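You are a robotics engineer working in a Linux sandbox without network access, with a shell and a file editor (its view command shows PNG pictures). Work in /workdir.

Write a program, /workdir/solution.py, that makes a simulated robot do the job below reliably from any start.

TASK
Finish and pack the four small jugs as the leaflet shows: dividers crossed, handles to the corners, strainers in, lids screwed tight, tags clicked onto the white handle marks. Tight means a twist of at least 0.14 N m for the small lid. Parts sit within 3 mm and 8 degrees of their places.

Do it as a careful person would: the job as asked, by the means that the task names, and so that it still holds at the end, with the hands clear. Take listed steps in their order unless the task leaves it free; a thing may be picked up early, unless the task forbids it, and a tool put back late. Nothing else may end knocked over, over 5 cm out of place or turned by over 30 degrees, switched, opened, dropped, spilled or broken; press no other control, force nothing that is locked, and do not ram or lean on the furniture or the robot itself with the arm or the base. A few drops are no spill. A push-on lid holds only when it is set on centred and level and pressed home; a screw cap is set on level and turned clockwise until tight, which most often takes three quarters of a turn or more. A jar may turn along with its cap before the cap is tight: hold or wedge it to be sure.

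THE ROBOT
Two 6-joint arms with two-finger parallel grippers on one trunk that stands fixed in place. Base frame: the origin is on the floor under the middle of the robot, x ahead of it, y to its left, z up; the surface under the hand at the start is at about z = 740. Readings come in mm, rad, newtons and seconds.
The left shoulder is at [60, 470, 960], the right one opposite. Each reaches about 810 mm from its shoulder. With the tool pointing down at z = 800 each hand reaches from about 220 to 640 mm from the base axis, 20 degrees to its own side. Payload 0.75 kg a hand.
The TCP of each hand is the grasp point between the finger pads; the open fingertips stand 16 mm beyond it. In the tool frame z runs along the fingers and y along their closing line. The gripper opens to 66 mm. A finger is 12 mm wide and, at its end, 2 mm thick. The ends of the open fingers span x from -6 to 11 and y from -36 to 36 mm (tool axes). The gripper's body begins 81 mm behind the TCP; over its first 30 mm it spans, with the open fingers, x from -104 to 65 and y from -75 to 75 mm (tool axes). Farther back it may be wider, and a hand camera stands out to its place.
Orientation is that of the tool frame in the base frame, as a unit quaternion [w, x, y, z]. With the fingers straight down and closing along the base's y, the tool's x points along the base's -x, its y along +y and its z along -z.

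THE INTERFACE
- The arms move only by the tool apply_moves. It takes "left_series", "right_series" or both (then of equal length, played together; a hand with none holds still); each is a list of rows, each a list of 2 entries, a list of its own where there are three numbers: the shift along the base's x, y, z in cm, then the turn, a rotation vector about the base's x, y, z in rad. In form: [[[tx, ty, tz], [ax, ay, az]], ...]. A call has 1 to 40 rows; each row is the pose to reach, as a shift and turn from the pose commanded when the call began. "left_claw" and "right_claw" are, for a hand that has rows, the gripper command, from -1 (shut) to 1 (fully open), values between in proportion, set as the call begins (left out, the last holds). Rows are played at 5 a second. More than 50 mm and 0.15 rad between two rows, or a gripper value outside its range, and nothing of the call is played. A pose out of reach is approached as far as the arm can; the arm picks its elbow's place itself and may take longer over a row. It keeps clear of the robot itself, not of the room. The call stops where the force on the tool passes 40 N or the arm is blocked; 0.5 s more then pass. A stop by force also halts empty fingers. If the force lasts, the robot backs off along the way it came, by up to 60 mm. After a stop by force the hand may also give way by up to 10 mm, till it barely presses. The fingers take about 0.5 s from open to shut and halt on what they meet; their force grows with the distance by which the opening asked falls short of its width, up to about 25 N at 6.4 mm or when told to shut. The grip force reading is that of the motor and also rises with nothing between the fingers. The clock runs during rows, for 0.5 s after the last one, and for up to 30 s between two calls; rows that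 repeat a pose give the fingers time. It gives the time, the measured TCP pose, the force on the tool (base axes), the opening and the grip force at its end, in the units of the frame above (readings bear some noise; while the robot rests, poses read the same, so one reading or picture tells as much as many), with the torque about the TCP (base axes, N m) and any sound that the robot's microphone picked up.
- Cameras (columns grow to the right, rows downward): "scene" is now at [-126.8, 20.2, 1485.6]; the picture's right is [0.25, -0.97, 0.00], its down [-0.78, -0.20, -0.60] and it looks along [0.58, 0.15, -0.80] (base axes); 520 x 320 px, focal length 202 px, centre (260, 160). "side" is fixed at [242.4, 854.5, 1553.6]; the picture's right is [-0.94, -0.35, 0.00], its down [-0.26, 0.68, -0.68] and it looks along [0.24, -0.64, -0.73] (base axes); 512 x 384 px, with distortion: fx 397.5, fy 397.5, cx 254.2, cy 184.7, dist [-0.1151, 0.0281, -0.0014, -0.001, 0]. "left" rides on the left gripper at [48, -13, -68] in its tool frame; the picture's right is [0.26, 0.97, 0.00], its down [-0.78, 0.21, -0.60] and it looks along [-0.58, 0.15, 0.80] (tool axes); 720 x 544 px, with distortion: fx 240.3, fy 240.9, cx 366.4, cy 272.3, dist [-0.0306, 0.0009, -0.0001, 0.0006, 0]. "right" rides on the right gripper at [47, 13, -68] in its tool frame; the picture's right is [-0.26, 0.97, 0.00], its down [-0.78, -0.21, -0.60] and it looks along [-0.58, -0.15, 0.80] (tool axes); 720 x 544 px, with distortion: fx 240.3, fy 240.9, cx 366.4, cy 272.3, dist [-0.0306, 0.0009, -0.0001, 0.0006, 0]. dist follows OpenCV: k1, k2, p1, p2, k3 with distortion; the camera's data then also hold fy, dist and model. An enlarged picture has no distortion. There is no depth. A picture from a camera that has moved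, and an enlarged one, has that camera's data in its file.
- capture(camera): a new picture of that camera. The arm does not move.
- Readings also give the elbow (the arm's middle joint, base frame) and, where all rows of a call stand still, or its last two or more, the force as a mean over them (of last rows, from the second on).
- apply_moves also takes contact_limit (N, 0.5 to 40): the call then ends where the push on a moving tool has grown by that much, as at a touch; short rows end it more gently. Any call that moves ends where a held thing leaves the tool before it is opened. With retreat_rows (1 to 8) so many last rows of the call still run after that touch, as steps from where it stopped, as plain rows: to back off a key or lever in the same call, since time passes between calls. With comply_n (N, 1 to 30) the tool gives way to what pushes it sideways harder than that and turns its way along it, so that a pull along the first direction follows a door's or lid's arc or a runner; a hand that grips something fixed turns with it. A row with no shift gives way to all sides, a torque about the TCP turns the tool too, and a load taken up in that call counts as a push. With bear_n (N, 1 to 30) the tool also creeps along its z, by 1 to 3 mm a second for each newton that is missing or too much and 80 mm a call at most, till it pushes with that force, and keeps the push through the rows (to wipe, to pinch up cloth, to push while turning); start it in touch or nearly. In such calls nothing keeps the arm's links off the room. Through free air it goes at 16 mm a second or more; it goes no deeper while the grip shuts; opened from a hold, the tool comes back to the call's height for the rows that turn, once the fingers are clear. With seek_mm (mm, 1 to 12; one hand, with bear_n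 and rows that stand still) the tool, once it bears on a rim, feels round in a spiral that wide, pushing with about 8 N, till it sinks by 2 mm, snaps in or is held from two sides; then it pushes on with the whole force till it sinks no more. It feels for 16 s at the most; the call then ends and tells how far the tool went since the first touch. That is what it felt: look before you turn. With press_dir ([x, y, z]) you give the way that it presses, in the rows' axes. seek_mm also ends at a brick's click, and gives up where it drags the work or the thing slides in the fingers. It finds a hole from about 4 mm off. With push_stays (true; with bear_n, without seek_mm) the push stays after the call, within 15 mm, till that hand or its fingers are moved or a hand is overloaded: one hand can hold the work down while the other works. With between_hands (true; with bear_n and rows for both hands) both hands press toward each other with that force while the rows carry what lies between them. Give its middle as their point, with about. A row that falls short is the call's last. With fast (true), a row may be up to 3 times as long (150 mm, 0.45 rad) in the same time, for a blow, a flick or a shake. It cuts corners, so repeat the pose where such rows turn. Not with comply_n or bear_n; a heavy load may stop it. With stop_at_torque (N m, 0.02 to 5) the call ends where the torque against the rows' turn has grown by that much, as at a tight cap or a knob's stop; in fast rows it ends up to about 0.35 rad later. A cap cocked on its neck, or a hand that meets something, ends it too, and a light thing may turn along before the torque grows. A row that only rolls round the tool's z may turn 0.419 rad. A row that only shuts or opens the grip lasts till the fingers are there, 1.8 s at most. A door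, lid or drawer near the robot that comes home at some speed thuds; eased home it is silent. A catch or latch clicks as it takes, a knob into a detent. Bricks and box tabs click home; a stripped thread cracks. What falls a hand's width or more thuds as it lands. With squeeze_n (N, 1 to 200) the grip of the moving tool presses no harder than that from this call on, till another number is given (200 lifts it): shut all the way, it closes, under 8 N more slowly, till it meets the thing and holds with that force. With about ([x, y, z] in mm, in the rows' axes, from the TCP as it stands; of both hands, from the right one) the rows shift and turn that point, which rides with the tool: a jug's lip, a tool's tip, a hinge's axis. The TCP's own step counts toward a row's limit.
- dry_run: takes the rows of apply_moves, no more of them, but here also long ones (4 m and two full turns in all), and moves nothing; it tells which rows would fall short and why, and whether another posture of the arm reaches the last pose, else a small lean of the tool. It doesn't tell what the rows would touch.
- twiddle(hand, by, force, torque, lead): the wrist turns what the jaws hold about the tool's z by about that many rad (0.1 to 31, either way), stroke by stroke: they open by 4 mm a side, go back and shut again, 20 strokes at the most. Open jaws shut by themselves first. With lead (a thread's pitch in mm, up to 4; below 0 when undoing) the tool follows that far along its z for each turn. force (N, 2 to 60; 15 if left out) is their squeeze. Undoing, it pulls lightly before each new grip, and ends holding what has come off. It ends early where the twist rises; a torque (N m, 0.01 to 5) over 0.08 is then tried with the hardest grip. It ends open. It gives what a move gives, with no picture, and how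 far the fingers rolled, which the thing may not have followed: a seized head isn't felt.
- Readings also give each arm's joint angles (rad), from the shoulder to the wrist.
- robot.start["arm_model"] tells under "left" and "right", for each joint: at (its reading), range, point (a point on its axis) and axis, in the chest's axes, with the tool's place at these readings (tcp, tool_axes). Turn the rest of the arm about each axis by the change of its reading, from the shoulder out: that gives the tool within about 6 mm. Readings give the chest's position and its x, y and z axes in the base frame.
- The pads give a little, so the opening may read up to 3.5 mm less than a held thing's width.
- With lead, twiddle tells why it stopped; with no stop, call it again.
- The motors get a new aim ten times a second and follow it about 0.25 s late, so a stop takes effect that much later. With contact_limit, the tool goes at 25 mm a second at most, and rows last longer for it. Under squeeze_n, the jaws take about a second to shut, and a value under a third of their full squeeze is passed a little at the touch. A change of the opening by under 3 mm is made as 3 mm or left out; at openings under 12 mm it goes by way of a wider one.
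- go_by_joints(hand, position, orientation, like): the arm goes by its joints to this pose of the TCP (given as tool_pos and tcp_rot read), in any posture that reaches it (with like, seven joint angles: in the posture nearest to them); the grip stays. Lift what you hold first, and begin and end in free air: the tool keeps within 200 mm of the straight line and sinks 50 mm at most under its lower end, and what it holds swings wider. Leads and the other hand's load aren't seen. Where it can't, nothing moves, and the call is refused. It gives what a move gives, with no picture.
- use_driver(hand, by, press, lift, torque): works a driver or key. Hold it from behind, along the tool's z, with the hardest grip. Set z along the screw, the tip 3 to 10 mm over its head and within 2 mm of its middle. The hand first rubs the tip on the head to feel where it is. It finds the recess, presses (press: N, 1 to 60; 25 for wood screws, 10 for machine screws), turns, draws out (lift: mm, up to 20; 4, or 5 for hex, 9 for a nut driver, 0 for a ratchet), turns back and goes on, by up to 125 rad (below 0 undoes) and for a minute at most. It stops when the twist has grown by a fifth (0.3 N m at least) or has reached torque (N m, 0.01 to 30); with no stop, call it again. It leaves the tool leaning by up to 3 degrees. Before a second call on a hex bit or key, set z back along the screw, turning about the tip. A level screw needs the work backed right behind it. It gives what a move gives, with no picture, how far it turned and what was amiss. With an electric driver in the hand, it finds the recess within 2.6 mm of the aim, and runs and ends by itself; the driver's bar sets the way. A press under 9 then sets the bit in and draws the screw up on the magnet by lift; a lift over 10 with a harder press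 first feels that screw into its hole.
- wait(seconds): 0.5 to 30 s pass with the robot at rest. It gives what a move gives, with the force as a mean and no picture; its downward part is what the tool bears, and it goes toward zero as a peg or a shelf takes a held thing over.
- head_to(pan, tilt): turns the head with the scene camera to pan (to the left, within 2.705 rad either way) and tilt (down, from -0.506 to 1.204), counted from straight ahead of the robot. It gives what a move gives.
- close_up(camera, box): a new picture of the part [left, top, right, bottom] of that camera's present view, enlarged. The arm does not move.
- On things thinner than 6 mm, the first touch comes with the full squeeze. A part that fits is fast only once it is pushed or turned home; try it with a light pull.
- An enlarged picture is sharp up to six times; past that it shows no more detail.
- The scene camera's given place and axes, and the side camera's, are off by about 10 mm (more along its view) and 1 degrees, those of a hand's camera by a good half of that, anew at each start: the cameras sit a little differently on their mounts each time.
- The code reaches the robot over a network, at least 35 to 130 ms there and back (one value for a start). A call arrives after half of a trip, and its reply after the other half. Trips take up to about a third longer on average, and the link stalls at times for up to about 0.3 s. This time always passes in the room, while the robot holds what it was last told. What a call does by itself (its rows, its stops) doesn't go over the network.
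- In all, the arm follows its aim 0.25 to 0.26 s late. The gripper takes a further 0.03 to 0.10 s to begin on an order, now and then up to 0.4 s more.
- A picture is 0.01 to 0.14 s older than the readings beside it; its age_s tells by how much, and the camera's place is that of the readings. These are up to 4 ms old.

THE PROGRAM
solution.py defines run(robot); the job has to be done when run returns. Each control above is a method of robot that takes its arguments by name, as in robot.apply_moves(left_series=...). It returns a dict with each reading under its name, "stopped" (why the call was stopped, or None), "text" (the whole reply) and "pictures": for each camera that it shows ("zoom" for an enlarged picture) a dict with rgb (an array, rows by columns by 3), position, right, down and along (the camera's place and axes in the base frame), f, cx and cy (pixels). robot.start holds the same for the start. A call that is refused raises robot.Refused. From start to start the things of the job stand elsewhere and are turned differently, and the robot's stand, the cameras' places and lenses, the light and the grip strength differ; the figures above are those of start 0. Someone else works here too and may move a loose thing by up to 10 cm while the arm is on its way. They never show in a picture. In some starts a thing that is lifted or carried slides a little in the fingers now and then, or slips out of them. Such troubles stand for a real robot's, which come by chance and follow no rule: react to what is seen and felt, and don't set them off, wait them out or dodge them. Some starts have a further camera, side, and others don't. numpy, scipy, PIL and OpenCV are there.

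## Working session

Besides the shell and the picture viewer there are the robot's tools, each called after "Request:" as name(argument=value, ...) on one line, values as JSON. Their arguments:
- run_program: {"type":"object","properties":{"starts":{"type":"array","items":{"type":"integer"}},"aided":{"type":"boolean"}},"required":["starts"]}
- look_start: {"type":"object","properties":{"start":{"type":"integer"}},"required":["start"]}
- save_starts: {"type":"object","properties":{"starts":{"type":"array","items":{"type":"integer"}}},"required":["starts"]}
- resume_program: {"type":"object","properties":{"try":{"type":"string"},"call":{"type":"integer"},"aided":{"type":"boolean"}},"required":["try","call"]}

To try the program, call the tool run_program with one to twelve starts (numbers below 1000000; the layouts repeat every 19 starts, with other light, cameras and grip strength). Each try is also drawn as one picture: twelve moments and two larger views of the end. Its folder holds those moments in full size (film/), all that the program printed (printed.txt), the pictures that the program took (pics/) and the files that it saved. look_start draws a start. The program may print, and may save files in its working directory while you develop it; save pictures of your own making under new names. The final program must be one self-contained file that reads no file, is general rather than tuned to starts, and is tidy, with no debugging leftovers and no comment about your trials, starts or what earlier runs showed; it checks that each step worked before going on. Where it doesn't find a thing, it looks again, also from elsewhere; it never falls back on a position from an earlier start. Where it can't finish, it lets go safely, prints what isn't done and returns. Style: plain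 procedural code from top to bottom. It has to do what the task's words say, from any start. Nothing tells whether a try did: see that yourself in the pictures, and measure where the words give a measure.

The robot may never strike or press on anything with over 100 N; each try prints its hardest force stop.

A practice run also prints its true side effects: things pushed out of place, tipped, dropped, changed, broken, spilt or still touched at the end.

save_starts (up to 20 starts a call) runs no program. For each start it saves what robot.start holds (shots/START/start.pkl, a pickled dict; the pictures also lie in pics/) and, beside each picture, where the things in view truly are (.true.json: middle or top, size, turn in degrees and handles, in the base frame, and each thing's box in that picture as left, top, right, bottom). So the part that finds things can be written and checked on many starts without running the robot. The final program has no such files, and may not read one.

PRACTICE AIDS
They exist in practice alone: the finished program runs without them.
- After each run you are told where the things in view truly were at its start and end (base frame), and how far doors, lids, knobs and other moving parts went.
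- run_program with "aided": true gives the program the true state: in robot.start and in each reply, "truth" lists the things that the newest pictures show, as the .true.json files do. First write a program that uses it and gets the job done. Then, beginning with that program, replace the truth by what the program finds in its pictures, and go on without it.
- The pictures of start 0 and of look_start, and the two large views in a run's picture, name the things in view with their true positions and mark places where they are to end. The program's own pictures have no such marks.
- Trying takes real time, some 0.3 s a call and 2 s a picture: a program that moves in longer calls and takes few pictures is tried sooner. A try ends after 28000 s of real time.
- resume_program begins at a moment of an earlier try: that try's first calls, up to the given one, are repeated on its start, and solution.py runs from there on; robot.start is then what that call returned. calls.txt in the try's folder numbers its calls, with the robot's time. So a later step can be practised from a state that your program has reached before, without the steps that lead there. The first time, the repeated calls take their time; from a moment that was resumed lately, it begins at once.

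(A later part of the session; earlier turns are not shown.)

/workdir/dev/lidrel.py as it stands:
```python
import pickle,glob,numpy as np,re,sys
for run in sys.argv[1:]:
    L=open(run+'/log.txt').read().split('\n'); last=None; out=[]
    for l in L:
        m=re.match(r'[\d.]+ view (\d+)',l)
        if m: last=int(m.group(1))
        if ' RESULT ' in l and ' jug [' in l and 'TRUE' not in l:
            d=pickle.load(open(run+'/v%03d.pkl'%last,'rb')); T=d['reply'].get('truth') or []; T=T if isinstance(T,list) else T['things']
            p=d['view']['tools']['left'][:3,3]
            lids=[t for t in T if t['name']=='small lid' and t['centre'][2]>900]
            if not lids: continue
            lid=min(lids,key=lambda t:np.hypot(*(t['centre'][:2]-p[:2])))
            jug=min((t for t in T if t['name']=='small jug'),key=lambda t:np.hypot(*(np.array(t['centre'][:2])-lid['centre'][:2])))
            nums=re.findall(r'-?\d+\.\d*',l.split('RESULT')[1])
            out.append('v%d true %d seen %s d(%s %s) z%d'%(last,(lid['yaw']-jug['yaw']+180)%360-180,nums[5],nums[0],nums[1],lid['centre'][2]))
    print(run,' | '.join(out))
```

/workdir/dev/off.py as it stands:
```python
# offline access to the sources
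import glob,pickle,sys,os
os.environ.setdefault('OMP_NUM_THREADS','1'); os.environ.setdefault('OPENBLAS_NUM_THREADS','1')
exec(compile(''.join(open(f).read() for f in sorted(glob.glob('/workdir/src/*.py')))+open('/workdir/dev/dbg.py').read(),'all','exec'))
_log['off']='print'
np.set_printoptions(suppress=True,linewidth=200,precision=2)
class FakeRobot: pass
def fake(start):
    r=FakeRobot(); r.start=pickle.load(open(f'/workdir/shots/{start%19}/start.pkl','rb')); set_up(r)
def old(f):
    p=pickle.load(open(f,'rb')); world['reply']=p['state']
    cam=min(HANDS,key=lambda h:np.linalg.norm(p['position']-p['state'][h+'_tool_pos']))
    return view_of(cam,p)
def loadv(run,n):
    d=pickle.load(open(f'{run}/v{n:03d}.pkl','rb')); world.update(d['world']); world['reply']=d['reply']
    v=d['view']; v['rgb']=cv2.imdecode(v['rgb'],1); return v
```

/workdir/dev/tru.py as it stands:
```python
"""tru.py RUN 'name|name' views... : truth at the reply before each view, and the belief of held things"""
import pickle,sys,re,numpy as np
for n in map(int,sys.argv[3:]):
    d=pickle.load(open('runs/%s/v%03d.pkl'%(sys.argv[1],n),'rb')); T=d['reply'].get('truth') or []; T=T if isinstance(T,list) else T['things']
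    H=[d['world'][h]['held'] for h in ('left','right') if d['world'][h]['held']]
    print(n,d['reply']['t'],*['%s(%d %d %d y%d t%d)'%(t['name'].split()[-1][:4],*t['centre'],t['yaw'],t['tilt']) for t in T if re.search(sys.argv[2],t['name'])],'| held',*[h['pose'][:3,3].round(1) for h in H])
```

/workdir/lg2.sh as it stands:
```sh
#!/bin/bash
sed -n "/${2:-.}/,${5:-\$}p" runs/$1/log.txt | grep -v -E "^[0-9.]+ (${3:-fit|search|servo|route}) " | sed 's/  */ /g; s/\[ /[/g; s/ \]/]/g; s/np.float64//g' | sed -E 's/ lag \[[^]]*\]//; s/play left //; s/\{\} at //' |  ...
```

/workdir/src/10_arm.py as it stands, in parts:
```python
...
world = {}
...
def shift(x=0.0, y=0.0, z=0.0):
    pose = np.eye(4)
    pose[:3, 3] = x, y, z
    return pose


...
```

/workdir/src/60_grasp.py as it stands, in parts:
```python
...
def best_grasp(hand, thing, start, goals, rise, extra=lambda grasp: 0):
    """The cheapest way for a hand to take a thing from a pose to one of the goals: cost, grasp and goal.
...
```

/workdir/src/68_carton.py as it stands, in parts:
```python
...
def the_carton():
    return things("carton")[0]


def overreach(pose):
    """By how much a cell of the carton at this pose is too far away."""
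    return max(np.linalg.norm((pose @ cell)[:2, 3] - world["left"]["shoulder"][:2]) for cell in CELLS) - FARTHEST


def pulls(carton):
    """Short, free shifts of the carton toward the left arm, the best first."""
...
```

Request:
run_program(starts=[1,2,7,9,14,16,17,18], aided=true)

```text
start 1: the program ran to its end; ended at 1701 s after 1191 calls; force stops 0; side effects: none; picture: runs/053_start1/film.png
truly, at the start (base frame, mm): display carton middle [470.0, 215.0, 790.0], turned -89.0 degrees; card divider middle [519.0, -61.0, 785.0], turned -88.0 degrees; card divider middle [606.0, -98.0, 785.0], turned -85.0 degrees; small jug middle [379.0, 427.0, 826.0], turned 9.0 degrees; tea strainer middle [402.0, 40.0, 767.0], turned -102.0 degrees; small jug middle [357.0, 587.0, 826.0], turned 2.0 degrees; tea strainer middle [404.0, -43.0, 767.0], turned -83.0 degrees; small jug middle [560.0, 432.0, 826.0], turned -8.0 degrees; tea strainer middle [400.0, -129.0, 767.0], turned -85.0 degrees; small jug middle [536.0, 600.0, 826.0], turned -38.0 degrees; tea strainer middle [407.0, -199.0, 767.0], turned -100.0 degrees; small lid middle [311.0, 36.0, 756.0], turned 38.0 degrees; clip tag middle [460.0, -14.0, 780.0], turned -90.0 degrees; small lid middle [311.0, -52.0, 756.0], turned 32.0 degrees; clip tag middle [460.0, -68.0, 780.0], turned -90.0 degrees; small lid middle [312.0, -141.0, 756.0], turned 43.0 degrees
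truly, at the end (base frame, mm): display carton middle [459.0, 232.0, 790.0], turned -89.0 degrees; card divider middle [459.0, 232.0, 789.0], turned -90.0 degrees; card divider middle [460.0, 232.0, 789.0], turned 1.0 degrees; small jug middle [390.0, 301.0, 830.0], turned -45.0 degrees; small jug middle [392.0, 164.0, 830.0], turned 47.0 degrees; tea strainer middle [511.0, 284.0, 876.0], turned -160.0 degrees; small jug middle [526.0, 299.0, 830.0], turned -136.0 degrees; tea strainer middle [406.0, 179.0, 876.0], turned 54.0 degrees; small jug middle [528.0, 166.0, 830.0], turned 136.0 degrees; tea strainer middle [404.0, 287.0, 876.0], turned 92.0 degrees; small lid middle [517.0, 290.0, 920.0], turned -133.0 degrees; clip tag middle [370.0, 141.0, 889.0], turned 46.0 degrees; small lid middle [519.0, 175.0, 920.0], turned 139.0 degrees; clip tag middle [367.0, 323.0, 889.0], turned -45.0 degrees; small lid middle [401.0, 173.0, 920.0], turned 51.0 degrees; clip tag middle [549.0, 321.0, 889.0], turned -137.0 degrees
Trouble: a lid is not screwed home
Trouble: a lid is not screwed home
Trouble: a lid is not screwed home
done 1697

start 2: the program ran to its end; ended at 1692 s after 1187 calls; force stops 0; side effects: none; picture: runs/053_start2/film.png
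truly, at the start (base frame, mm): display carton middle [505.0, 190.0, 790.0], turned -92.0 degrees; card divider middle [526.0, -91.0, 785.0], turned -87.0 degrees; card divider middle [630.0, -89.0, 785.0], turned -91.0 degrees; small jug middle [359.0, 419.0, 826.0], turned 8.0 degrees; tea strainer middle [315.0, 152.0, 767.0], turned -55.0 degrees; small jug middle [355.0, 577.0, 826.0], turned 2.0 degrees; tea strainer middle [398.0, -61.0, 767.0], turned -93.0 degrees; small jug middle [577.0, 440.0, 826.0], turned -13.0 degrees; tea strainer middle [397.0, -140.0, 767.0], turned -92.0 degrees; small jug middle [595.0, 585.0, 826.0], turned -12.0 degrees; tea strainer middle [397.0, -211.0, 767.0], turned -90.0 degrees; small lid middle [311.0, 36.0, 756.0], turned 38.0 degrees; clip tag middle [460.0, -14.0, 780.0], turned -90.0 degrees; small lid middle [311.0, -52.0, 756.0], turned 32.0 degrees; clip tag middle [460.0, -68.0, 780.0], turned -90.0 degrees; small lid middle [312.0, -141.0, 756.0], turned 43.0 degrees
truly, at the end (base frame, mm): display carton middle [469.0, 229.0, 790.0], turned -94.0 degrees; card divider middle [470.0, 229.0, 789.0], turned -94.0 degrees; card divider middle [470.0, 230.0, 789.0], turned -4.0 degrees; small jug middle [395.0, 168.0, 830.0], turned 38.0 degrees; tea strainer middle [524.0, 278.0, 876.0], turned -139.0 degrees; small jug middle [541.0, 142.0, 830.0], turned 97.0 degrees; tea strainer middle [539.0, 163.0, 876.0], turned -6.0 degrees; small jug middle [541.0, 290.0, 830.0], turned -144.0 degrees; tea strainer middle [412.0, 180.0, 876.0], turned -85.0 degrees; small jug middle [405.0, 301.0, 830.0], turned -47.0 degrees; tea strainer middle [418.0, 286.0, 876.0], turned -106.0 degrees; small lid middle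 [540.0, 155.0, 920.0], turned 102.0 degrees; clip tag middle [370.0, 149.0, 889.0], turned 38.0 degrees; small lid middle [530.0, 282.0, 920.0], turned -143.0 degrees; clip tag middle [383.0, 324.0, 889.0], turned -46.0 degrees; small lid middle [406.0, 176.0, 920.0], turned 40.0 degrees
Trouble: a lid is not screwed home
Trouble: a lid is not screwed home
Trouble: a lid is not screwed home
Trouble: a lid is not screwed home
Trouble: a lid is not screwed home
Trouble: the left hand is not where it has to be
Trouble: a carton is not to be found
Trouble: the tag or the jug is not to be seen
STOPPED at 20 tag 4 three tries have failed

start 7: the program ran to its end; ended at 1790 s after 1237 calls; force stops 0; side effects: none; picture: runs/053_start7/film.png
truly, at the start (base frame, mm): display carton middle [441.0, 216.0, 790.0], turned -92.0 degrees; card divider middle [533.0, -112.0, 785.0], turned -89.0 degrees; card divider middle [645.0, -121.0, 785.0], turned -91.0 degrees; small jug middle [386.0, 448.0, 826.0], turned 0.0 degrees; tea strainer middle [400.0, 5.0, 767.0], turned -100.0 degrees; small jug middle [361.0, 591.0, 826.0], turned 3.0 degrees; tea strainer middle [397.0, -57.0, 767.0], turned -90.0 degrees; small jug middle [561.0, 418.0, 826.0], turned 5.0 degrees; tea strainer middle [401.0, -146.0, 767.0], turned -81.0 degrees; small jug middle [523.0, 577.0, 826.0], turned 9.0 degrees; tea strainer middle [405.0, -227.0, 767.0], turned -77.0 degrees; small lid middle [311.0, 36.0, 756.0], turned 38.0 degrees; clip tag middle [460.0, -14.0, 780.0], turned -90.0 degrees; small lid middle [311.0, -52.0, 756.0], turned 32.0 degrees; clip tag middle [460.0, -68.0, 780.0], turned -90.0 degrees; small lid middle [312.0, -141.0, 756.0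], turned 43.0 degrees
truly, at the end (base frame, mm): display carton middle [441.0, 223.0, 790.0], turned -92.0 degrees; card divider middle [441.0, 222.0, 789.0], turned -93.0 degrees; card divider middle [442.0, 222.0, 789.0], turned -2.0 degrees; small jug middle [510.0, 287.0, 830.0], turned -138.0 degrees; tea strainer middle [492.0, 169.0, 876.0], turned -27.0 degrees; small jug middle [371.0, 156.0, 830.0], turned 44.0 degrees; tea strainer middle [495.0, 273.0, 876.0], turned -138.0 degrees; small jug middle [378.0, 293.0, 830.0], turned -51.0 degrees; tea strainer middle [385.0, 169.0, 876.0], turned 83.0 degrees; small jug middle [507.0, 153.0, 830.0], turned 133.0 degrees; tea strainer middle [389.0, 277.0, 876.0], turned -97.0 degrees; small lid middle [500.0, 278.0, 920.0], turned -134.0 degrees; clip tag middle [348.0, 134.0, 889.0], turned 45.0 degrees; small lid middle [498.0, 163.0, 920.0], turned 135.0 degrees; clip tag middle [358.0, 318.0, 889.0], turned -51.0 degrees; small lid middle [380.0, 165.0, 920.0], turned 45.0 degrees
Trouble: a lid is not screwed home
Trouble: a lid is not screwed home
Trouble: a lid is not screwed home
Trouble: a lid is not screwed home
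Trouble: a lid is not screwed home
done 1786

start 9: the program ran to its end; ended at 1725 s after 1211 calls; force stops 0; side effects: none; picture: runs/053_start9/film.png
truly, at the start (base frame, mm): display carton middle [459.0, 212.0, 790.0], turned -91.0 degrees; card divider middle [522.0, -109.0, 785.0], turned -88.0 degrees; card divider middle [633.0, -56.0, 785.0], turned -85.0 degrees; small jug middle [349.0, 410.0, 826.0], turned 2.0 degrees; tea strainer middle [398.0, 6.0, 767.0], turned -82.0 degrees; small jug middle [366.0, 543.0, 826.0], turned -18.0 degrees; tea strainer middle [404.0, -70.0, 767.0], turned -84.0 degrees; small jug middle [583.0, 444.0, 826.0], turned 5.0 degrees; tea strainer middle [403.0, -144.0, 767.0], turned -90.0 degrees; small jug middle [620.0, 605.0, 826.0], turned 7.0 degrees; tea strainer middle [410.0, -261.0, 767.0], turned -51.0 degrees; small lid middle [311.0, 36.0, 756.0], turned 38.0 degrees; clip tag middle [460.0, -14.0, 780.0], turned -90.0 degrees; small lid middle [311.0, -52.0, 756.0], turned 32.0 degrees; clip tag middle [460.0, -68.0, 780.0], turned -90.0 degrees; small lid middle [312.0, -141.0, 756.0], turned 43.0 degrees
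truly, at the end (base frame, mm): display carton middle [444.0, 222.0, 790.0], turned -91.0 degrees; card divider middle [444.0, 221.0, 789.0], turned -92.0 degrees; card divider middle [445.0, 220.0, 789.0], turned -2.0 degrees; small jug middle [515.0, 288.0, 830.0], turned -137.0 degrees; tea strainer middle [497.0, 167.0, 876.0], turned -40.0 degrees; small jug middle [511.0, 151.0, 830.0], turned 133.0 degrees; tea strainer middle [500.0, 274.0, 876.0], turned -135.0 degrees; small jug middle [374.0, 156.0, 830.0], turned 43.0 degrees; tea strainer middle [388.0, 170.0, 876.0], turned -107.0 degrees; small jug middle [380.0, 292.0, 830.0], turned -49.0 degrees; tea strainer middle [393.0, 278.0, 876.0], turned -70.0 degrees; small lid middle [505.0, 280.0, 920.0], turned -131.0 degrees; clip tag middle [350.0, 134.0, 889.0], turned 41.0 degrees; small lid middle [503.0, 161.0, 920.0], turned 139.0 degrees; clip tag middle [359.0, 316.0, 889.0], turned -49.0 degrees; small lid middle [384.0, 165.0, 920.0], turned 44.0 degrees
Trouble: a lid is not screwed home
done 1720

start 14: the program ran to its end; ended at 1959 s after 1344 calls; force stops 0; side effects: none; picture: runs/053_start14/film.png
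truly, at the start (base frame, mm): display carton middle [490.0, 212.0, 790.0], turned -90.0 degrees; card divider middle [525.0, -102.0, 785.0], turned -88.0 degrees; card divider middle [611.0, -70.0, 785.0], turned -86.0 degrees; small jug middle [339.0, 415.0, 826.0], turned -10.0 degrees; tea strainer middle [409.0, 23.0, 767.0], turned -84.0 degrees; small jug middle [359.0, 550.0, 826.0], turned -7.0 degrees; tea strainer middle [402.0, -53.0, 767.0], turned -87.0 degrees; small jug middle [526.0, 414.0, 826.0], turned 10.0 degrees; tea strainer middle [396.0, -124.0, 767.0], turned -86.0 degrees; small jug middle [519.0, 598.0, 826.0], turned 6.0 degrees; tea strainer middle [411.0, -211.0, 767.0], turned -94.0 degrees; small lid middle [311.0, 36.0, 756.0], turned 38.0 degrees; clip tag middle [460.0, -14.0, 780.0], turned -90.0 degrees; small lid middle [311.0, -52.0, 756.0], turned 32.0 degrees; clip tag middle [460.0, -68.0, 780.0], turned -90.0 degrees; small lid middle [312.0, -141.0, 756.0], turned 43.0 degrees
truly, at the end (base frame, mm): display carton middle [447.0, 231.0, 790.0], turned -90.0 degrees; card divider middle [447.0, 231.0, 789.0], turned -90.0 degrees; card divider middle [448.0, 231.0, 789.0], turned -1.0 degrees; small jug middle [379.0, 300.0, 830.0], turned -46.0 degrees; tea strainer middle [503.0, 176.0, 876.0], turned -132.0 degrees; small jug middle [378.0, 163.0, 830.0], turned 45.0 degrees; tea strainer middle [501.0, 284.0, 876.0], turned -136.0 degrees; small jug middle [516.0, 161.0, 830.0], turned 134.0 degrees; tea strainer middle [391.0, 177.0, 876.0], turned -136.0 degrees; small jug middle [515.0, 299.0, 830.0], turned -135.0 degrees; tea strainer middle [394.0, 287.0, 876.0], turned 69.0 degrees; small lid middle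 [506.0, 290.0, 920.0], turned -135.0 degrees; clip tag middle [355.0, 141.0, 889.0], turned 45.0 degrees; small lid middle [507.0, 171.0, 920.0], turned 140.0 degrees; clip tag middle [357.0, 323.0, 889.0], turned -48.0 degrees; small lid middle [387.0, 172.0, 920.0], turned 45.0 degrees
Trouble: a lid is not screwed home
Trouble: a lid is not screwed home
Trouble: a lid is not screwed home
done 1955

start 16: the program ran to its end; ended at 1913 s after 1324 calls; force stops 0; side effects: none; picture: runs/053_start16/film.png
truly, at the start (base frame, mm): display carton middle [470.0, 224.0, 790.0], turned -91.0 degrees; card divider middle [517.0, -78.0, 785.0], turned -90.0 degrees; card divider middle [603.0, -103.0, 785.0], turned -88.0 degrees; small jug middle [355.0, 426.0, 826.0], turned 5.0 degrees; tea strainer middle [398.0, 53.0, 767.0], turned -91.0 degrees; small jug middle [376.0, 607.0, 826.0], turned -5.0 degrees; tea strainer middle [402.0, -36.0, 767.0], turned -73.0 degrees; small jug middle [521.0, 454.0, 826.0], turned -8.0 degrees; tea strainer middle [410.0, -102.0, 767.0], turned -100.0 degrees; small jug middle [604.0, 609.0, 826.0], turned 6.0 degrees; tea strainer middle [399.0, -229.0, 767.0], turned -82.0 degrees; small lid middle [311.0, 36.0, 756.0], turned 38.0 degrees; clip tag middle [460.0, -14.0, 780.0], turned -90.0 degrees; small lid middle [311.0, -52.0, 756.0], turned 32.0 degrees; clip tag middle [460.0, -68.0, 780.0], turned -90.0 degrees; small lid middle [312.0, -141.0, 756.0], turned 43.0 degrees
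truly, at the end (base frame, mm): display carton middle [452.0, 238.0, 790.0], turned -90.0 degrees; card divider middle [451.0, 238.0, 789.0], turned -91.0 degrees; card divider middle [451.0, 238.0, 789.0], turned 0.0 degrees; small jug middle [382.0, 171.0, 830.0], turned 44.0 degrees; tea strainer middle [505.0, 185.0, 876.0], turned 106.0 degrees; small jug middle [519.0, 170.0, 830.0], turned 135.0 degrees; tea strainer middle [504.0, 292.0, 876.0], turned -150.0 degrees; small jug middle [519.0, 306.0, 830.0], turned -136.0 degrees; tea strainer middle [396.0, 186.0, 876.0], turned 2.0 degrees; small jug middle [384.0, 308.0, 830.0], turned -46.0 degrees; tea strainer middle [397.0, 292.0, 876.0], turned -100.0 degrees; small lid middle [510.0, 180.0, 920.0], turned 137.0 degrees; clip tag middle [362.0, 331.0, 889.0], turned -46.0 degrees; small lid middle [509.0, 297.0, 920.0], turned -132.0 degrees; clip tag middle [359.0, 149.0, 889.0], turned 42.0 degrees; small lid middle [392.0, 180.0, 920.0], turned 46.0 degrees
Trouble: a lid is not screwed home
Trouble: a lid is not screwed home
Trouble: a lid is not screwed home
done 1908

start 17: the program ran to its end; ended at 1773 s after 1191 calls; force stops 0; side effects: none; picture: runs/053_start17/film.png
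truly, at the start (base frame, mm): display carton middle [460.0, 210.0, 790.0], turned -90.0 degrees; card divider middle [519.0, -108.0, 785.0], turned -89.0 degrees; card divider middle [604.0, -70.0, 785.0], turned -87.0 degrees; small jug middle [349.0, 405.0, 826.0], turned -5.0 degrees; tea strainer middle [406.0, 13.0, 767.0], turned -91.0 degrees; small jug middle [371.0, 551.0, 826.0], turned 21.0 degrees; tea strainer middle [403.0, -50.0, 767.0], turned -93.0 degrees; small jug middle [561.0, 447.0, 826.0], turned -10.0 degrees; tea strainer middle [407.0, -135.0, 767.0], turned -95.0 degrees; small jug middle [561.0, 614.0, 826.0], turned 21.0 degrees; tea strainer middle [403.0, -234.0, 767.0], turned -70.0 degrees; small lid middle [311.0, 36.0, 756.0], turned 38.0 degrees; clip tag middle [460.0, -14.0, 780.0], turned -90.0 degrees; small lid middle [311.0, -52.0, 756.0], turned 32.0 degrees; clip tag middle [460.0, -68.0, 780.0], turned -90.0 degrees; small lid middle [312.0, -141.0, 756.0], turned 43.0 degrees
truly, at the end (base frame, mm): display carton middle [452.0, 217.0, 790.0], turned -90.0 degrees; card divider middle [452.0, 218.0, 789.0], turned -90.0 degrees; card divider middle [453.0, 219.0, 789.0], turned 0.0 degrees; small jug middle [384.0, 286.0, 830.0], turned -45.0 degrees; tea strainer middle [507.0, 163.0, 876.0], turned -147.0 degrees; small jug middle [521.0, 285.0, 830.0], turned -135.0 degrees; tea strainer middle [508.0, 271.0, 876.0], turned -167.0 degrees; small jug middle [520.0, 148.0, 830.0], turned 134.0 degrees; tea strainer middle [400.0, 164.0, 876.0], turned 129.0 degrees; small jug middle [385.0, 150.0, 830.0], turned 45.0 degrees; tea strainer middle [399.0, 271.0, 876.0], turned 63.0 degrees; small lid middle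 [512.0, 276.0, 920.0], turned -134.0 degrees; clip tag middle [362.0, 308.0, 889.0], turned -44.0 degrees; small lid middle [512.0, 158.0, 920.0], turned 138.0 degrees; clip tag middle [544.0, 308.0, 889.0], turned -134.0 degrees; small lid middle [394.0, 159.0, 920.0], turned 49.0 degrees
Trouble: a lid is not screwed home
Trouble: a lid is not screwed home
Trouble: a lid is not screwed home
done 1768

start 18: the program ran to its end; ended at 709 s after 425 calls; force stops 0; side effects: none; picture: runs/053_start18/film.png
truly, at the start (base frame, mm): display carton middle [500.0, 217.0, 790.0], turned -90.0 degrees; card divider middle [529.0, -49.0, 785.0], turned -88.0 degrees; card divider middle [600.0, -90.0, 785.0], turned -90.0 degrees; small jug middle [342.0, 422.0, 826.0], turned -10.0 degrees; tea strainer middle [334.0, 133.0, 767.0], turned -91.0 degrees; small jug middle [370.0, 574.0, 826.0], turned 1.0 degrees; tea strainer middle [410.0, -40.0, 767.0], turned -94.0 degrees; small jug middle [604.0, 430.0, 826.0], turned -11.0 degrees; tea strainer middle [407.0, -146.0, 767.0], turned -85.0 degrees; small jug middle [658.0, 567.0, 826.0], turned -10.0 degrees; tea strainer middle [408.0, -240.0, 767.0], turned -88.0 degrees; small lid middle [311.0, 36.0, 756.0], turned 38.0 degrees; clip tag middle [460.0, -14.0, 780.0], turned -90.0 degrees; small lid middle [311.0, -52.0, 756.0], turned 32.0 degrees; clip tag middle [460.0, -68.0, 780.0], turned -90.0 degrees; small lid middle [312.0, -141.0, 756.0], turned 43.0 degrees
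truly, at the end (base frame, mm): display carton middle [494.0, 223.0, 790.0], turned -90.0 degrees; card divider middle [494.0, 222.0, 789.0], turned -90.0 degrees; card divider middle [494.0, 222.0, 789.0], turned 0.0 degrees; small jug middle [562.0, 291.0, 830.0], turned -135.0 degrees; tea strainer middle [548.0, 276.0, 876.0], turned -164.0 degrees; small jug middle [562.0, 156.0, 830.0], turned 135.0 degrees; tea strainer middle [549.0, 170.0, 876.0], turned -49.0 degrees; small jug middle [427.0, 155.0, 830.0], turned 45.0 degrees; tea strainer middle [441.0, 168.0, 876.0], turned 20.0 degrees; small jug middle [427.0, 291.0, 830.0], turned -45.0 degrees; tea strainer middle [441.0, 276.0, 876.0], turned -162.0 degrees; small lid middle [311.0, 36.0, 756.0], turned 38.0 degrees; clip tag middle [460.0, -14.0, 780.0], turned -90.0 degrees; small lid middle [311.0, -52.0, 756.0], turned 32.0 degrees; clip tag middle [460.0, -68.0, 780.0], turned -90.0 degrees; small lid middle [312.0, -141.0, 756.0], turned 43.0 degrees
Trouble: the left hand could not take a lid
Trouble: the left hand could not take a lid
Trouble: the left hand could not take a lid
STOPPED at 13 lid 1 three tries have failed
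```

```bash
cd /workdir; cat > tw.sh <<'E'
#!/bin/bash
for r in "$@"; do echo "== $r"; awk '/ TURN /{ if($3>345) printf "%d:%d ", $3,$5*100; next} / RESULT .* jug \[/ && !/TRUE/{s=$0; sub(/.*RESULT/,"",s); gsub(/[\[\]]/," ",s); split(s,a," "); printf " => short %.1f jug %.1f %.1f %.1f\n",a[6],a[8],a[9],a[13]}' runs/$r/log.txt; done | cut -c1-250
E
chmod +x tw.sh; ./tw.sh 053_start{1,2,7,9,17}; python dev/lidrel.py runs/053_start{1,2,7,9,17} | sed 's/ d([^)]*) z9..//g' | cut -c1-300
```

```text
== 053_start1
348:17 350:20 352:19 354:17 356:21 358:25 360:20 361:22 364:21  => short 7.0 jug 1.8 7.5 -12.3
355:24 356:31 358:28  => short 3.1 jug 2.4 7.5 -12.6
346:11 350:21 352:20 354:19 356:23 358:22 359:31  => short 6.6 jug -0.7 1.4 -2.2
355:28 357:24 359:27  => short 3.0 jug -0.5 1.0 -3.3
345:6 349:10 353:16 357:18 358:18 360:20 362:24 364:26 366:28  => short 4.7 jug 2.0 2.8 -5.2
345:10 348:23 350:21 352:17 354:19 356:22 357:28 360:28  => short 5.1 jug 1.4 1.6 -2.4
356:30 358:30 359:36  => short 0.5 jug 1.0 -0.3 -3.2
== 053_start2
345:4 349:15 352:16 356:19 358:21 360:20 362:21 364:23 365:27  => short 8.8 jug 0.6 4.8 -7.4
353:25 354:28 356:27  => short 4.8 jug 1.4 4.3 -8.2
345:17 347:16 351:21 353:22 355:26 357:28  => short 10.4 jug -1.7 0.5 -4.3
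351:20 353:28 355:27  => short 6.1 jug -1.8 0.3 -5.1
355:28 358:28 358:46  => short 1.6 jug -2.1 0.6 -5.6
346:18 348:14 351:16 355:21 357:24 359:24 361:28  => short 6.8 jug 0.2 0.9 -2.2
354:28 356:28 358:30  => short 1.8 jug 0.4 0.1 -3.3
346:12 350:21 352:24 353:18 355:19 357:21 359:28 361:35  => short 5.6 jug -1.3 -2.5 -6.9
356:25 358:28 360:33  => short 0.1 jug -1.0 -3.1 -6.7
== 053_start7
345:17 347:16 351:18 352:19 354:19 356:24 358:26 360:24  => short 8.6 jug -0.5 2.8 -6.4
353:20 355:27 357:28  => short 5.5 jug 0.8 4.1 -8.9
356:25 358:26 360:30  => short 2.2 jug 1.2 5.8 -11.1
345:16 349:16 353:26 355:25 356:25  => short 9.5 jug -2.3 0.1 -5.4
353:28 355:28 357:27  => short 4.4 jug -2.5 -0.3 -5.9
345:20 347:18 349:24 351:16 355:20 357:22 358:24 360:23  => short 5.2 jug 0.7 2.4 -2.5
356:23 358:26 360:32  => short 0.9 jug 0.9 1.4 -3.7
346:14 350:19 351:23 353:23 355:28  => short 8.9 jug 0.9 0.7 -3.0
353:23 355:23 357:23 359:24 360:27  => short 0.4 jug -0.3 -1.5 -4.4
== 053_start9
345:9 348:17 350:18 352:21 354:19 356:23 358:22 359:24 362:26  => short 4.5 jug 4.0 2.7 -7.0
348:13 352:20 354:21 356:26 358:24  => short 3.9 jug -1.2 0.8 1.6
345:12 348:17 350:11 355:16 358:23 360:24 362:24  => short 6.5 jug 1.4 1.5 -4.9
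355:30 357:28 359:34  => short 1.1 jug 1.3 0.6 -5.4
346:13 350:15 354:18 356:21 357:20 360:23 362:23 364:21 365:43  => short 0.6 jug 0.4 0.2 -3.4
== 053_start17
346:11 350:14 354:25 355:26 357:28  => short 7.2 jug 2.4 1.9 -5.0
354:25 356:25 358:26  => short 3.4 jug 1.1 2.2 -5.7
345:10 348:17 350:22 352:18 354:22 356:24 358:21 360:31  => short 5.7 jug -2.8 -0.1 -4.3
356:30 358:26 360:30  => short 2.0 jug -2.8 -0.8 -5.7
345:9 349:15 353:19 355:17 356:16 360:27 362:26 364:27  => short 3.6 jug 0.7 1.9 -3.1
345:18 347:13 351:17 353:21 355:22 357:24 359:22 360:31  => short 6.6 jug -1.0 -1.5 -5.1
355:28 357:31 359:27  => short 1.6 jug -1.2 -1.9 -5.7
runs/053_start1 v117 true 8 seen 7.01 | v121 true 3 seen 3.06 | v138 true 7 seen 6.57 | v142 true 2 seen 2.99 | v156 true 4 seen 4.65 | v175 true 5 seen 5.06 | v179 true 3 seen 0.5
runs/053_start2 v114 true 8 seen 8.82 | v118 true 4 seen 4.8 | v135 true 10 seen 10.38 | v139 true 5 seen 6.06 | v143 true 1 seen 1.62 | v157 true 7 seen 6.84 | v161 true 1 seen 1.75 | v175 true 1 seen 5.63 | v179 true 1 seen 0.06
runs/053_start7 v117 true 8 seen 8.59 | v121 true 5 seen 5.54 | v125 true 2 seen 2.18 | v142 true 9 seen 9.52 | v146 true 4 seen 4.44 | v165 true 5 seen 5.15 | v169 true 1 seen 0.88 | v188 true 4 seen 8.9 | v192 true 4 seen 0.42
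runs/053_start9 v120 true 5 seen 4.45 | v137 true 7 seen 3.91 | v153 true 6 seen 6.51 | v157 true 1 seen 1.15 | v176 true 7 seen 0.61
runs/053_start17 v131 true 8 seen 7.25 | v135 true 4 seen 3.39 | v154 true 6 seen 5.67 | v158 true 2 seen 2. | v177 true 4 seen 3.57 | v196 true 4 seen 6.6 | v200 true 4 seen 1.6
```

```bash
cd /workdir && cat > off.sh <<'E'
#!/bin/bash
for r in "$@"; do echo "== $r"; awk '/ STEP /{st=$3; if(n) printf "\n"; n=0} / OFF /{s=$0; sub(/.*\[/,"",s); sub(/\]/,"",s); split(s,a," "); if(!n) printf "%d:",st; n++; printf " (%.1f %.1f %.1f°)",a[1],a[2],a[4]} END{printf "\n"}' runs/$r/log.txt | tr '\n' '|'; echo; done
E
chmod +x off.sh; ./off.sh 053_start{1,2,7,9,14,16,17,18}; grep -h "PAST" runs/053_start*/log.txt | awk '{printf "%s ",$3}'
```

```text
== 053_start1
2: (1.8 -0.2 -0.1°)|3: (1.9 -0.3 -0.0°)|5: (1.0 -0.2 -0.4°)|6: (-1.3 -0.3 0.1°)|7: (0.7 -0.1 -0.1°)|8: (0.1 1.1 0.1°)|13: (4.4 -7.4 -12.6°) (1.4 -1.4 0.1°)|14: (-0.7 -0.7 -3.3°)|15: (3.3 0.4 -5.0°) (-0.8 0.4 -0.9°)|16: (0.8 0.1 -3.2°)|21: (0.9 -1.3 2.4°) (3.8 -0.5 -0.3°) (0.7 -0.8 0.2°)|22: (0.9 0.8 -1.2°)|23: (0.4 0.6 1.3°)|24: (1.7 1.2 -2.9°) (-0.9 0.9 -0.4°)|
== 053_start2
2: (1.3 1.9 0.6°)|3: (1.6 1.4 0.1°)|5: (0.8 -0.6 -0.1°)|6: (0.2 -0.2 -0.0°)|7: (0.5 -0.5 -0.2°)|8: (1.0 0.6 -0.1°)|13: (2.8 -4.4 -8.4°) (-0.6 -0.8 -0.3°)|14: (1.1 -1.4 -5.6°)|15: (0.7 0.5 -3.2°)|16: (1.9 -3.0 -6.7°) (0.9 0.1 0.0°)||
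== 053_start7
2: (-0.6 0.4 -0.3°)|3: (0.5 -0.5 -0.1°)|5: (-0.6 -0.2 -0.4°)|6: (0.6 0.6 -0.3°)|7: (0.7 1.2 -0.2°)|8: (0.2 0.5 0.1°)|13: (4.0 -5.4 -11.2°) (0.4 -0.5 -0.4°)|14: (1.7 -1.5 -5.9°) (0.9 -0.4 0.1°)|15: (1.6 1.0 -3.7°) (0.3 -0.9 -0.1°)|16: (1.0 -0.6 -4.5°)|21: (2.1 -0.4 -0.6°) (0.9 -0.9 0.3°)|22: (1.9 -0.3 -0.6°)|23: (-0.5 -0.1 1.7°)|24: (1.5 -0.4 -4.2°)|
== 053_start9
2: (1.8 0.3 -0.5°)|3: (0.8 -1.9 -0.0°)|5: (0.4 0.6 -0.1°)|6: (1.3 -1.0 -0.0°)|7: (-0.7 1.1 -0.2°)|8: (-1.2 -0.9 -0.3°)|13: (1.0 -3.7 -6.2°) (-0.0 -0.1 -0.1°)|14: (0.4 0.4 1.3°)|15: (2.0 0.1 -5.4°) (-1.5 0.7 0.1°)|16: (0.2 -0.7 -3.8°)|21: (2.3 1.3 2.3°) (1.6 2.0 0.7°) (-0.7 0.8 0.3°)|22: (0.5 -0.5 7.0°) (1.4 -0.2 -0.1°)|23: (-2.7 0.9 1.2°) (-1.8 0.5 -0.9°)|24: (0.5 0.0 -2.2°)|
== 053_start14
2: (1.9 0.0 0.3°)|3: (1.2 0.1 -0.2°)|5: (3.0 -0.0 -0.0°) (0.4 -0.2 -0.2°)|6: (0.4 -1.0 -0.1°)|7: (-0.2 0.3 -0.1°)|8: (-0.5 -0.6 -0.0°)|13: (0.9 -2.0 -4.4°) (-0.7 -0.1 -0.1°)|14: (2.5 -0.2 -4.5°) (1.3 -0.7 -0.3°)|15: (1.4 1.6 -3.2°) (-0.6 0.4 0.0°)|16: (2.4 -1.1 -5.9°) (-0.5 -0.3 0.4°)|21: (-1.8 -0.1 2.3°) (2.1 2.0 0.1°) (-0.8 0.1 -0.2°)|22: (2.4 -0.6 -1.6°) (0.2 -0.5 -0.1°)|23: (-2.2 0.1 1.3°) (-0.4 0.7 0.1°)|24: (0.8 2.3 2.0°) (-0.3 -0.6 0.1°)|
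== 053_start16
2: (-0.8 0.2 0.1°)|3: (1.6 2.2 -0.2°) (-0.7 0.4 0.5°)|5: (0.5 -0.9 -0.0°)|6: (-0.9 0.4 0.8°)|7: (0.8 0.2 0.3°)|8: (-0.5 0.7 0.2°)|13: (2.2 -3.4 -7.5°) (0.9 -1.5 0.1°)|14: (0.5 -0.6 -1.9°)|15: (0.8 -0.2 -3.6°)|16: (1.8 -5.2 -7.9°) (-1.5 0.1 -0.7°)|21: (3.5 -1.0 1.2°) (3.2 -2.0 0.2°) (1.1 -2.4 0.7°) (2.8 -1.5 0.4°) (2.1 -0.7 0.9°)|22: (3.1 0.3 -1.7°) (0.6 -1.0 1.1°)|23: (1.9 0.4 -1.8°) (0.6 0.8 -0.2°)|24: (-1.4 0.4 -0.5°)|
== 053_start17
2: (1.8 -0.9 0.1°)|3: (1.0 0.7 -0.2°)|5: (0.2 0.5 -0.3°)|6: (0.5 0.0 0.0°)|7: (-1.0 0.0 -0.3°)|8: (0.9 0.2 0.0°)|13: (1.3 -2.5 -5.5°) (0.6 0.6 0.2°)|14: (2.3 -0.7 -5.7°) (0.7 0.5 0.1°)|15: (1.4 1.3 -3.1°) (1.1 0.1 0.6°)|16: (0.8 -2.2 -5.4°) (0.7 0.1 -0.2°)|21: (-0.3 0.7 -0.4°)|22: (-0.9 0.9 -0.0°)|23: (1.4 0.3 0.8°)|24: (0.2 0.0 0.1°)|
== 053_start18
2: (1.4 1.1 -0.0°)|3: (0.1 -0.7 -0.3°)|5: (1.2 -0.7 -0.2°)|6: (0.1 -0.2 -0.2°)|7: (0.3 -0.1 -0.0°)|8: (0.0 0.5 0.3°)||
-7.12 -0.01 -6.12 -0.09 -7.40 0.42 -6.83 -0.29 -6.31 0.01 -6.10 -0.01 -6.80 0.19 -6.79 0.95 -6.03 -0.04 -5.50 -0.03 -6.03 -0.03 -5.64 -0.07 -6.72 -0.01 -5.23 -0.02 -6.03 2.64 -6.17 -1.34 
```

```bash
cd /workdir && ./lg2.sh 053_start2 "STEP 20" 'fit|search|servo|play|PUSH' 150 | cut -d' ' -f2- | tr '\n' '|' | sed 's/view \([0-9]*\) [a-z]*|/v\1 /g' | tr '|' '\n' | sed -n 8,40p; ./lg2.sh 053_start18 "STEP 1 " 'fit|search|servo|play|PUSH|view|route|AT|hold|checkpoint' 150 | grep -E "STEP|PULLED|PICK|PLAN|carton|TROUBLE" | cut -d' ' -f2- | awk '/STEP 5 /{skip=1} /STEP 13/{skip=0} !skip' | cut -c1-120
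```

```text
AT tag [0.19 -0.51 0.23 -0.2 0.19 -0.04]
route right 32 0 30 0.00 [15, 21]
v229 hold tag pose [463.31 -11.04 871.01] 88.17 tilt 2.41 found 0.77
v230 match rail [454.98 -95.69 804.24] -90.37 0.02 by [0.89 0.24 -0. 0.02 -0.01 0.23] found 0.97 0.97
v231 hold tag pose [461.46 -8.25 834.17] 89.67 tilt 0.22 found 0.84
v232 match rail [454.92 -95.68 804.24] -90.37 0.01 by [-0.06 0.01 -0. 0. -0. 0.] found 0.96 0.96
v233 v234 match tag [456.06 -6.12 806.69] 90.57 0.01 by [0.62 0.26 -0.05 0. -0.01 0.78] found 0.83 0.83
route right 17 0 0 0.00 [30, 30]
PICK left tag 6.12 [1.75 -0. 7.36] lean 24.00 yaw -0.00
route left 22 0 60 0.00 [30, 30]
v235 match tag [454.93 -6.13 807.34] 90.36 0.01 by [-1.13 -0.02 0.65 -0. 0.01 -0.21] found 0.76 0.75
v236 match tag [454.87 -6.3 807.93] 90.36 0.01 by [-0.06 -0.17 0.59 0. 0.01 -0.01] found 0.67 0.67
AT tag [-0.27 0.2 0.39 -0.01 -0.22 -0.06]
route left 24 0 140 0.00 [18, 12]
v237 hold tag pose [572.1 132.88 986.27] 131.39 tilt 22.44 found 0.63
v238 match jug [521.22 175.89 743.75] 132.55 0.03 by [0.83 -0.25 0.03 -0.02 0.02 0.64] found 0.50 0.47
TROUBLE the left hand is not where it has to be
route left 7 0 30 0.00 [30, 12]
v239 hold tag pose [564.23 138.24 982.82] 130.65 tilt 2.43 found 0.56
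v240 match jug [521.22 175.89 743.75] 132.55 0.00 by [0. 0. 0. 0. 0. 0.] found 0.00 0.45
v241 match carton [468.27 232.4 739.17] -2.79 0.00 by [0. 0. 0. 0. 0. 0.] found 0.00 0.00
v242 found carton (590 204 -3: 0.07) (590 106 -7: 0.07) (580 146 -21: 0.06) (548 102 44: 0.05) (550 208 21: 0.05)
route left 13 0 30 0.04 [8, 27]
v243 found carton (591 225 -3: 0.25) (467 231 -1: 0.17) (515 229 -3: 0.15) (345 235 -1: 0.14) (597 347 -3: 0.14)
v244 match carton [591.27 225.4 740.] -3.00 0.00 by [0. 0. 0. 0. 0. 0.] found 0.00 0.28
route left 7 0 0 0.00 [30, 30]
v245 found carton (590 226 -3: 0.25) (474 356 -3: 0.17) (468 232 -3: 0.17) (480 108 -3: 0.16) (596 350 -3: 0.15)
v246 match carton [590.27 226.4 740.] -3.00 0.00 by [0. 0. 0. 0. 0. 0.] found 0.00 0.34
route left 13 0 0 0.00 [30, 30]
v247 found carton (591 225 -3: 0.23) (461 111 -3: 0.22) (469 233 -3: 0.17) (589 185 -3: 0.17) (339 117 -3: 0.17)
v248 match carton [591.31 225.06 743.25] -2.52 0.07 by [0.04 -0.34 3.25 0.01 0.07 0.48] found 0.49 0.49
v249 match carton [462.33 111.14 739.29] -2.84 0.06 by [1.06 -0.26 -0.71 -0.05 0.02 0.16] found 0.47 0.43
route left 7 0 0 0.00 [30, 30]
STEP 1 carton within reach real 177 cpu 44 MB 450
STEP 2 divider real 185 cpu 46 MB 450
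PICK right divider 3.84 [101.42 0. 86.] lean 0.00 yaw 180.00
PICK left divider 1.67 [-53.42 0. 86.] lean 0.00 yaw -0.00
match carton [496.35 221.02 742.] 0.74 0.07 by [-0.12 -0. -0.09 -0.07 -0. -0.] found 1.00 1.00
match carton [496.59 227.06 742.23] 0.40 0.10 by [0.31 0.01 0.23 -0.1 -0. -0.34] found 1.00 1.00
match carton [496.51 227.59 742.08] 0.42 0.08 by [-0.07 0.53 -0.14 -0.08 -0.01 0.02] found 0.99 0.99
STEP 3 cross divider real 236 cpu 49 MB 450
PICK right cross divider 4.80 [118.5 -20.95 85.48] lean 8.00 yaw 90.00
PICK left cross divider 1.67 [-53.42 0. 86.] lean 0.00 yaw -0.00
match carton [496.51 227.6 742.18] 0.46 0.07 by [-0. 0.01 0.09 -0. -0.07 0.04] found 1.00 1.00
match carton [491. 227.48 742.39] 0.46 0.09 by [-0.01 -0.08 0.21 -0. -0.09 -0.] found 1.00 1.00
match carton [490.72 226.86 742.04] 0.43 0.07 by [-0.28 -0.61 -0.35 0. -0.07 -0.03] found 1.00 1.00
STEP 4 carton within reach real 283 cpu 53 MB 450
STEP 13 lid 1 real 545 cpu 85 MB 450
PLAN lid [314.94 42.57 741.2] inf
TROUBLE the left hand could not take a lid
PLAN lid [314.94 42.57 741.2] inf
TROUBLE the left hand could not take a lid
PLAN lid [314.94 42.57 741.2] inf
TROUBLE the left hand could not take a lid
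```

```bash
cd /workdir && cat > /tmp/a.py <<'E'
exec(open('/workdir/dev/off.py').read())
for cp in ('s01','s04'):
    d=pickle.load(open('runs/053_start18/cp_%s.pkl'%cp,'rb')); world.update(d['world']); world['reply']=d['reply']
    c=the_carton(); print(c['pose'][:3,3],overreach(c['pose']))
    print([(t['kind'],t['pose'][:2,3].round()) for t in world['things'] if np.linalg.norm(t['pose'][:2,3]-c['pose'][:2,3])<260])
    P=pulls(c); print(len(P),[p[:2].round() for p in P[:12]])
    for way in P[:12:3]: print(best_grasp('left',c,c['pose'],[shift(*way)@c['pose']],50)[0])
E
python /tmp/a.py; sed -n '/STEP 1 /,/STEP 2 /p' runs/053_start18/log.txt | cut -c1-150; python dev/tru.py 053_start18 'carton' 1 8 15 16 17 18 19 20 21 22 23 24
```

```text
[496.47 221.03 742.09] 14.448834582305267
[('carton', array([496., 221.])), ('jug', array([618., 432.])), ('jug', array([357., 422.])), ('lid', array([315.,  43.])), ('strainer', array([331., 136.])), ('tag', array([459., -10.]))]
0 []
[490.72 226.86 742.04] 6.402375108040246
[('carton', array([491., 227.])), ('divider', array([492., 225.])), ('cross divider', array([491., 226.])), ('jug', array([618., 432.])), ('jug', array([357., 422.])), ('lid', array([315.,  43.])), ('strainer', array([331., 136.])), ('tag', array([459., -10.]))]
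0 []
64.0 STEP 1 carton within reach real 177 cpu 44 MB 450
64.0 checkpoint s02 call 34
64.0 STEP 2 divider real 185 cpu 46 MB 450
1 10.2 cart(500 217 790 y-90 t0) | held
8 31.4 cart(500 217 790 y-90 t0) | held
15 60.8 cart(500 217 790 y-90 t0) | held
16 98.2 cart(500 217 790 y-90 t0) | held
17 99.9 cart(500 217 790 y-90 t0) | held
18 114.7 cart(500 217 790 y-90 t0) | held [339.4  29.2 883. ]
19 119.3 cart(500 217 790 y-90 t0) | held [338.8  29.6 883. ]
20 121.0 cart(500 217 790 y-90 t0) | held [339.   29.2 883.4]
21 141.2 cart(500 217 790 y-90 t0) | held [499.3 214.3 876. ]
22 141.2 cart(500 217 790 y-90 t0) | held [499.9 213.8 876.6]
23 148.9 cart(500 223 790 y-90 t0) | held [496.7 228.  841.8]
24 151.7 cart(500 225 790 y-90 t0) | held [496.  228.2 827.6]
```

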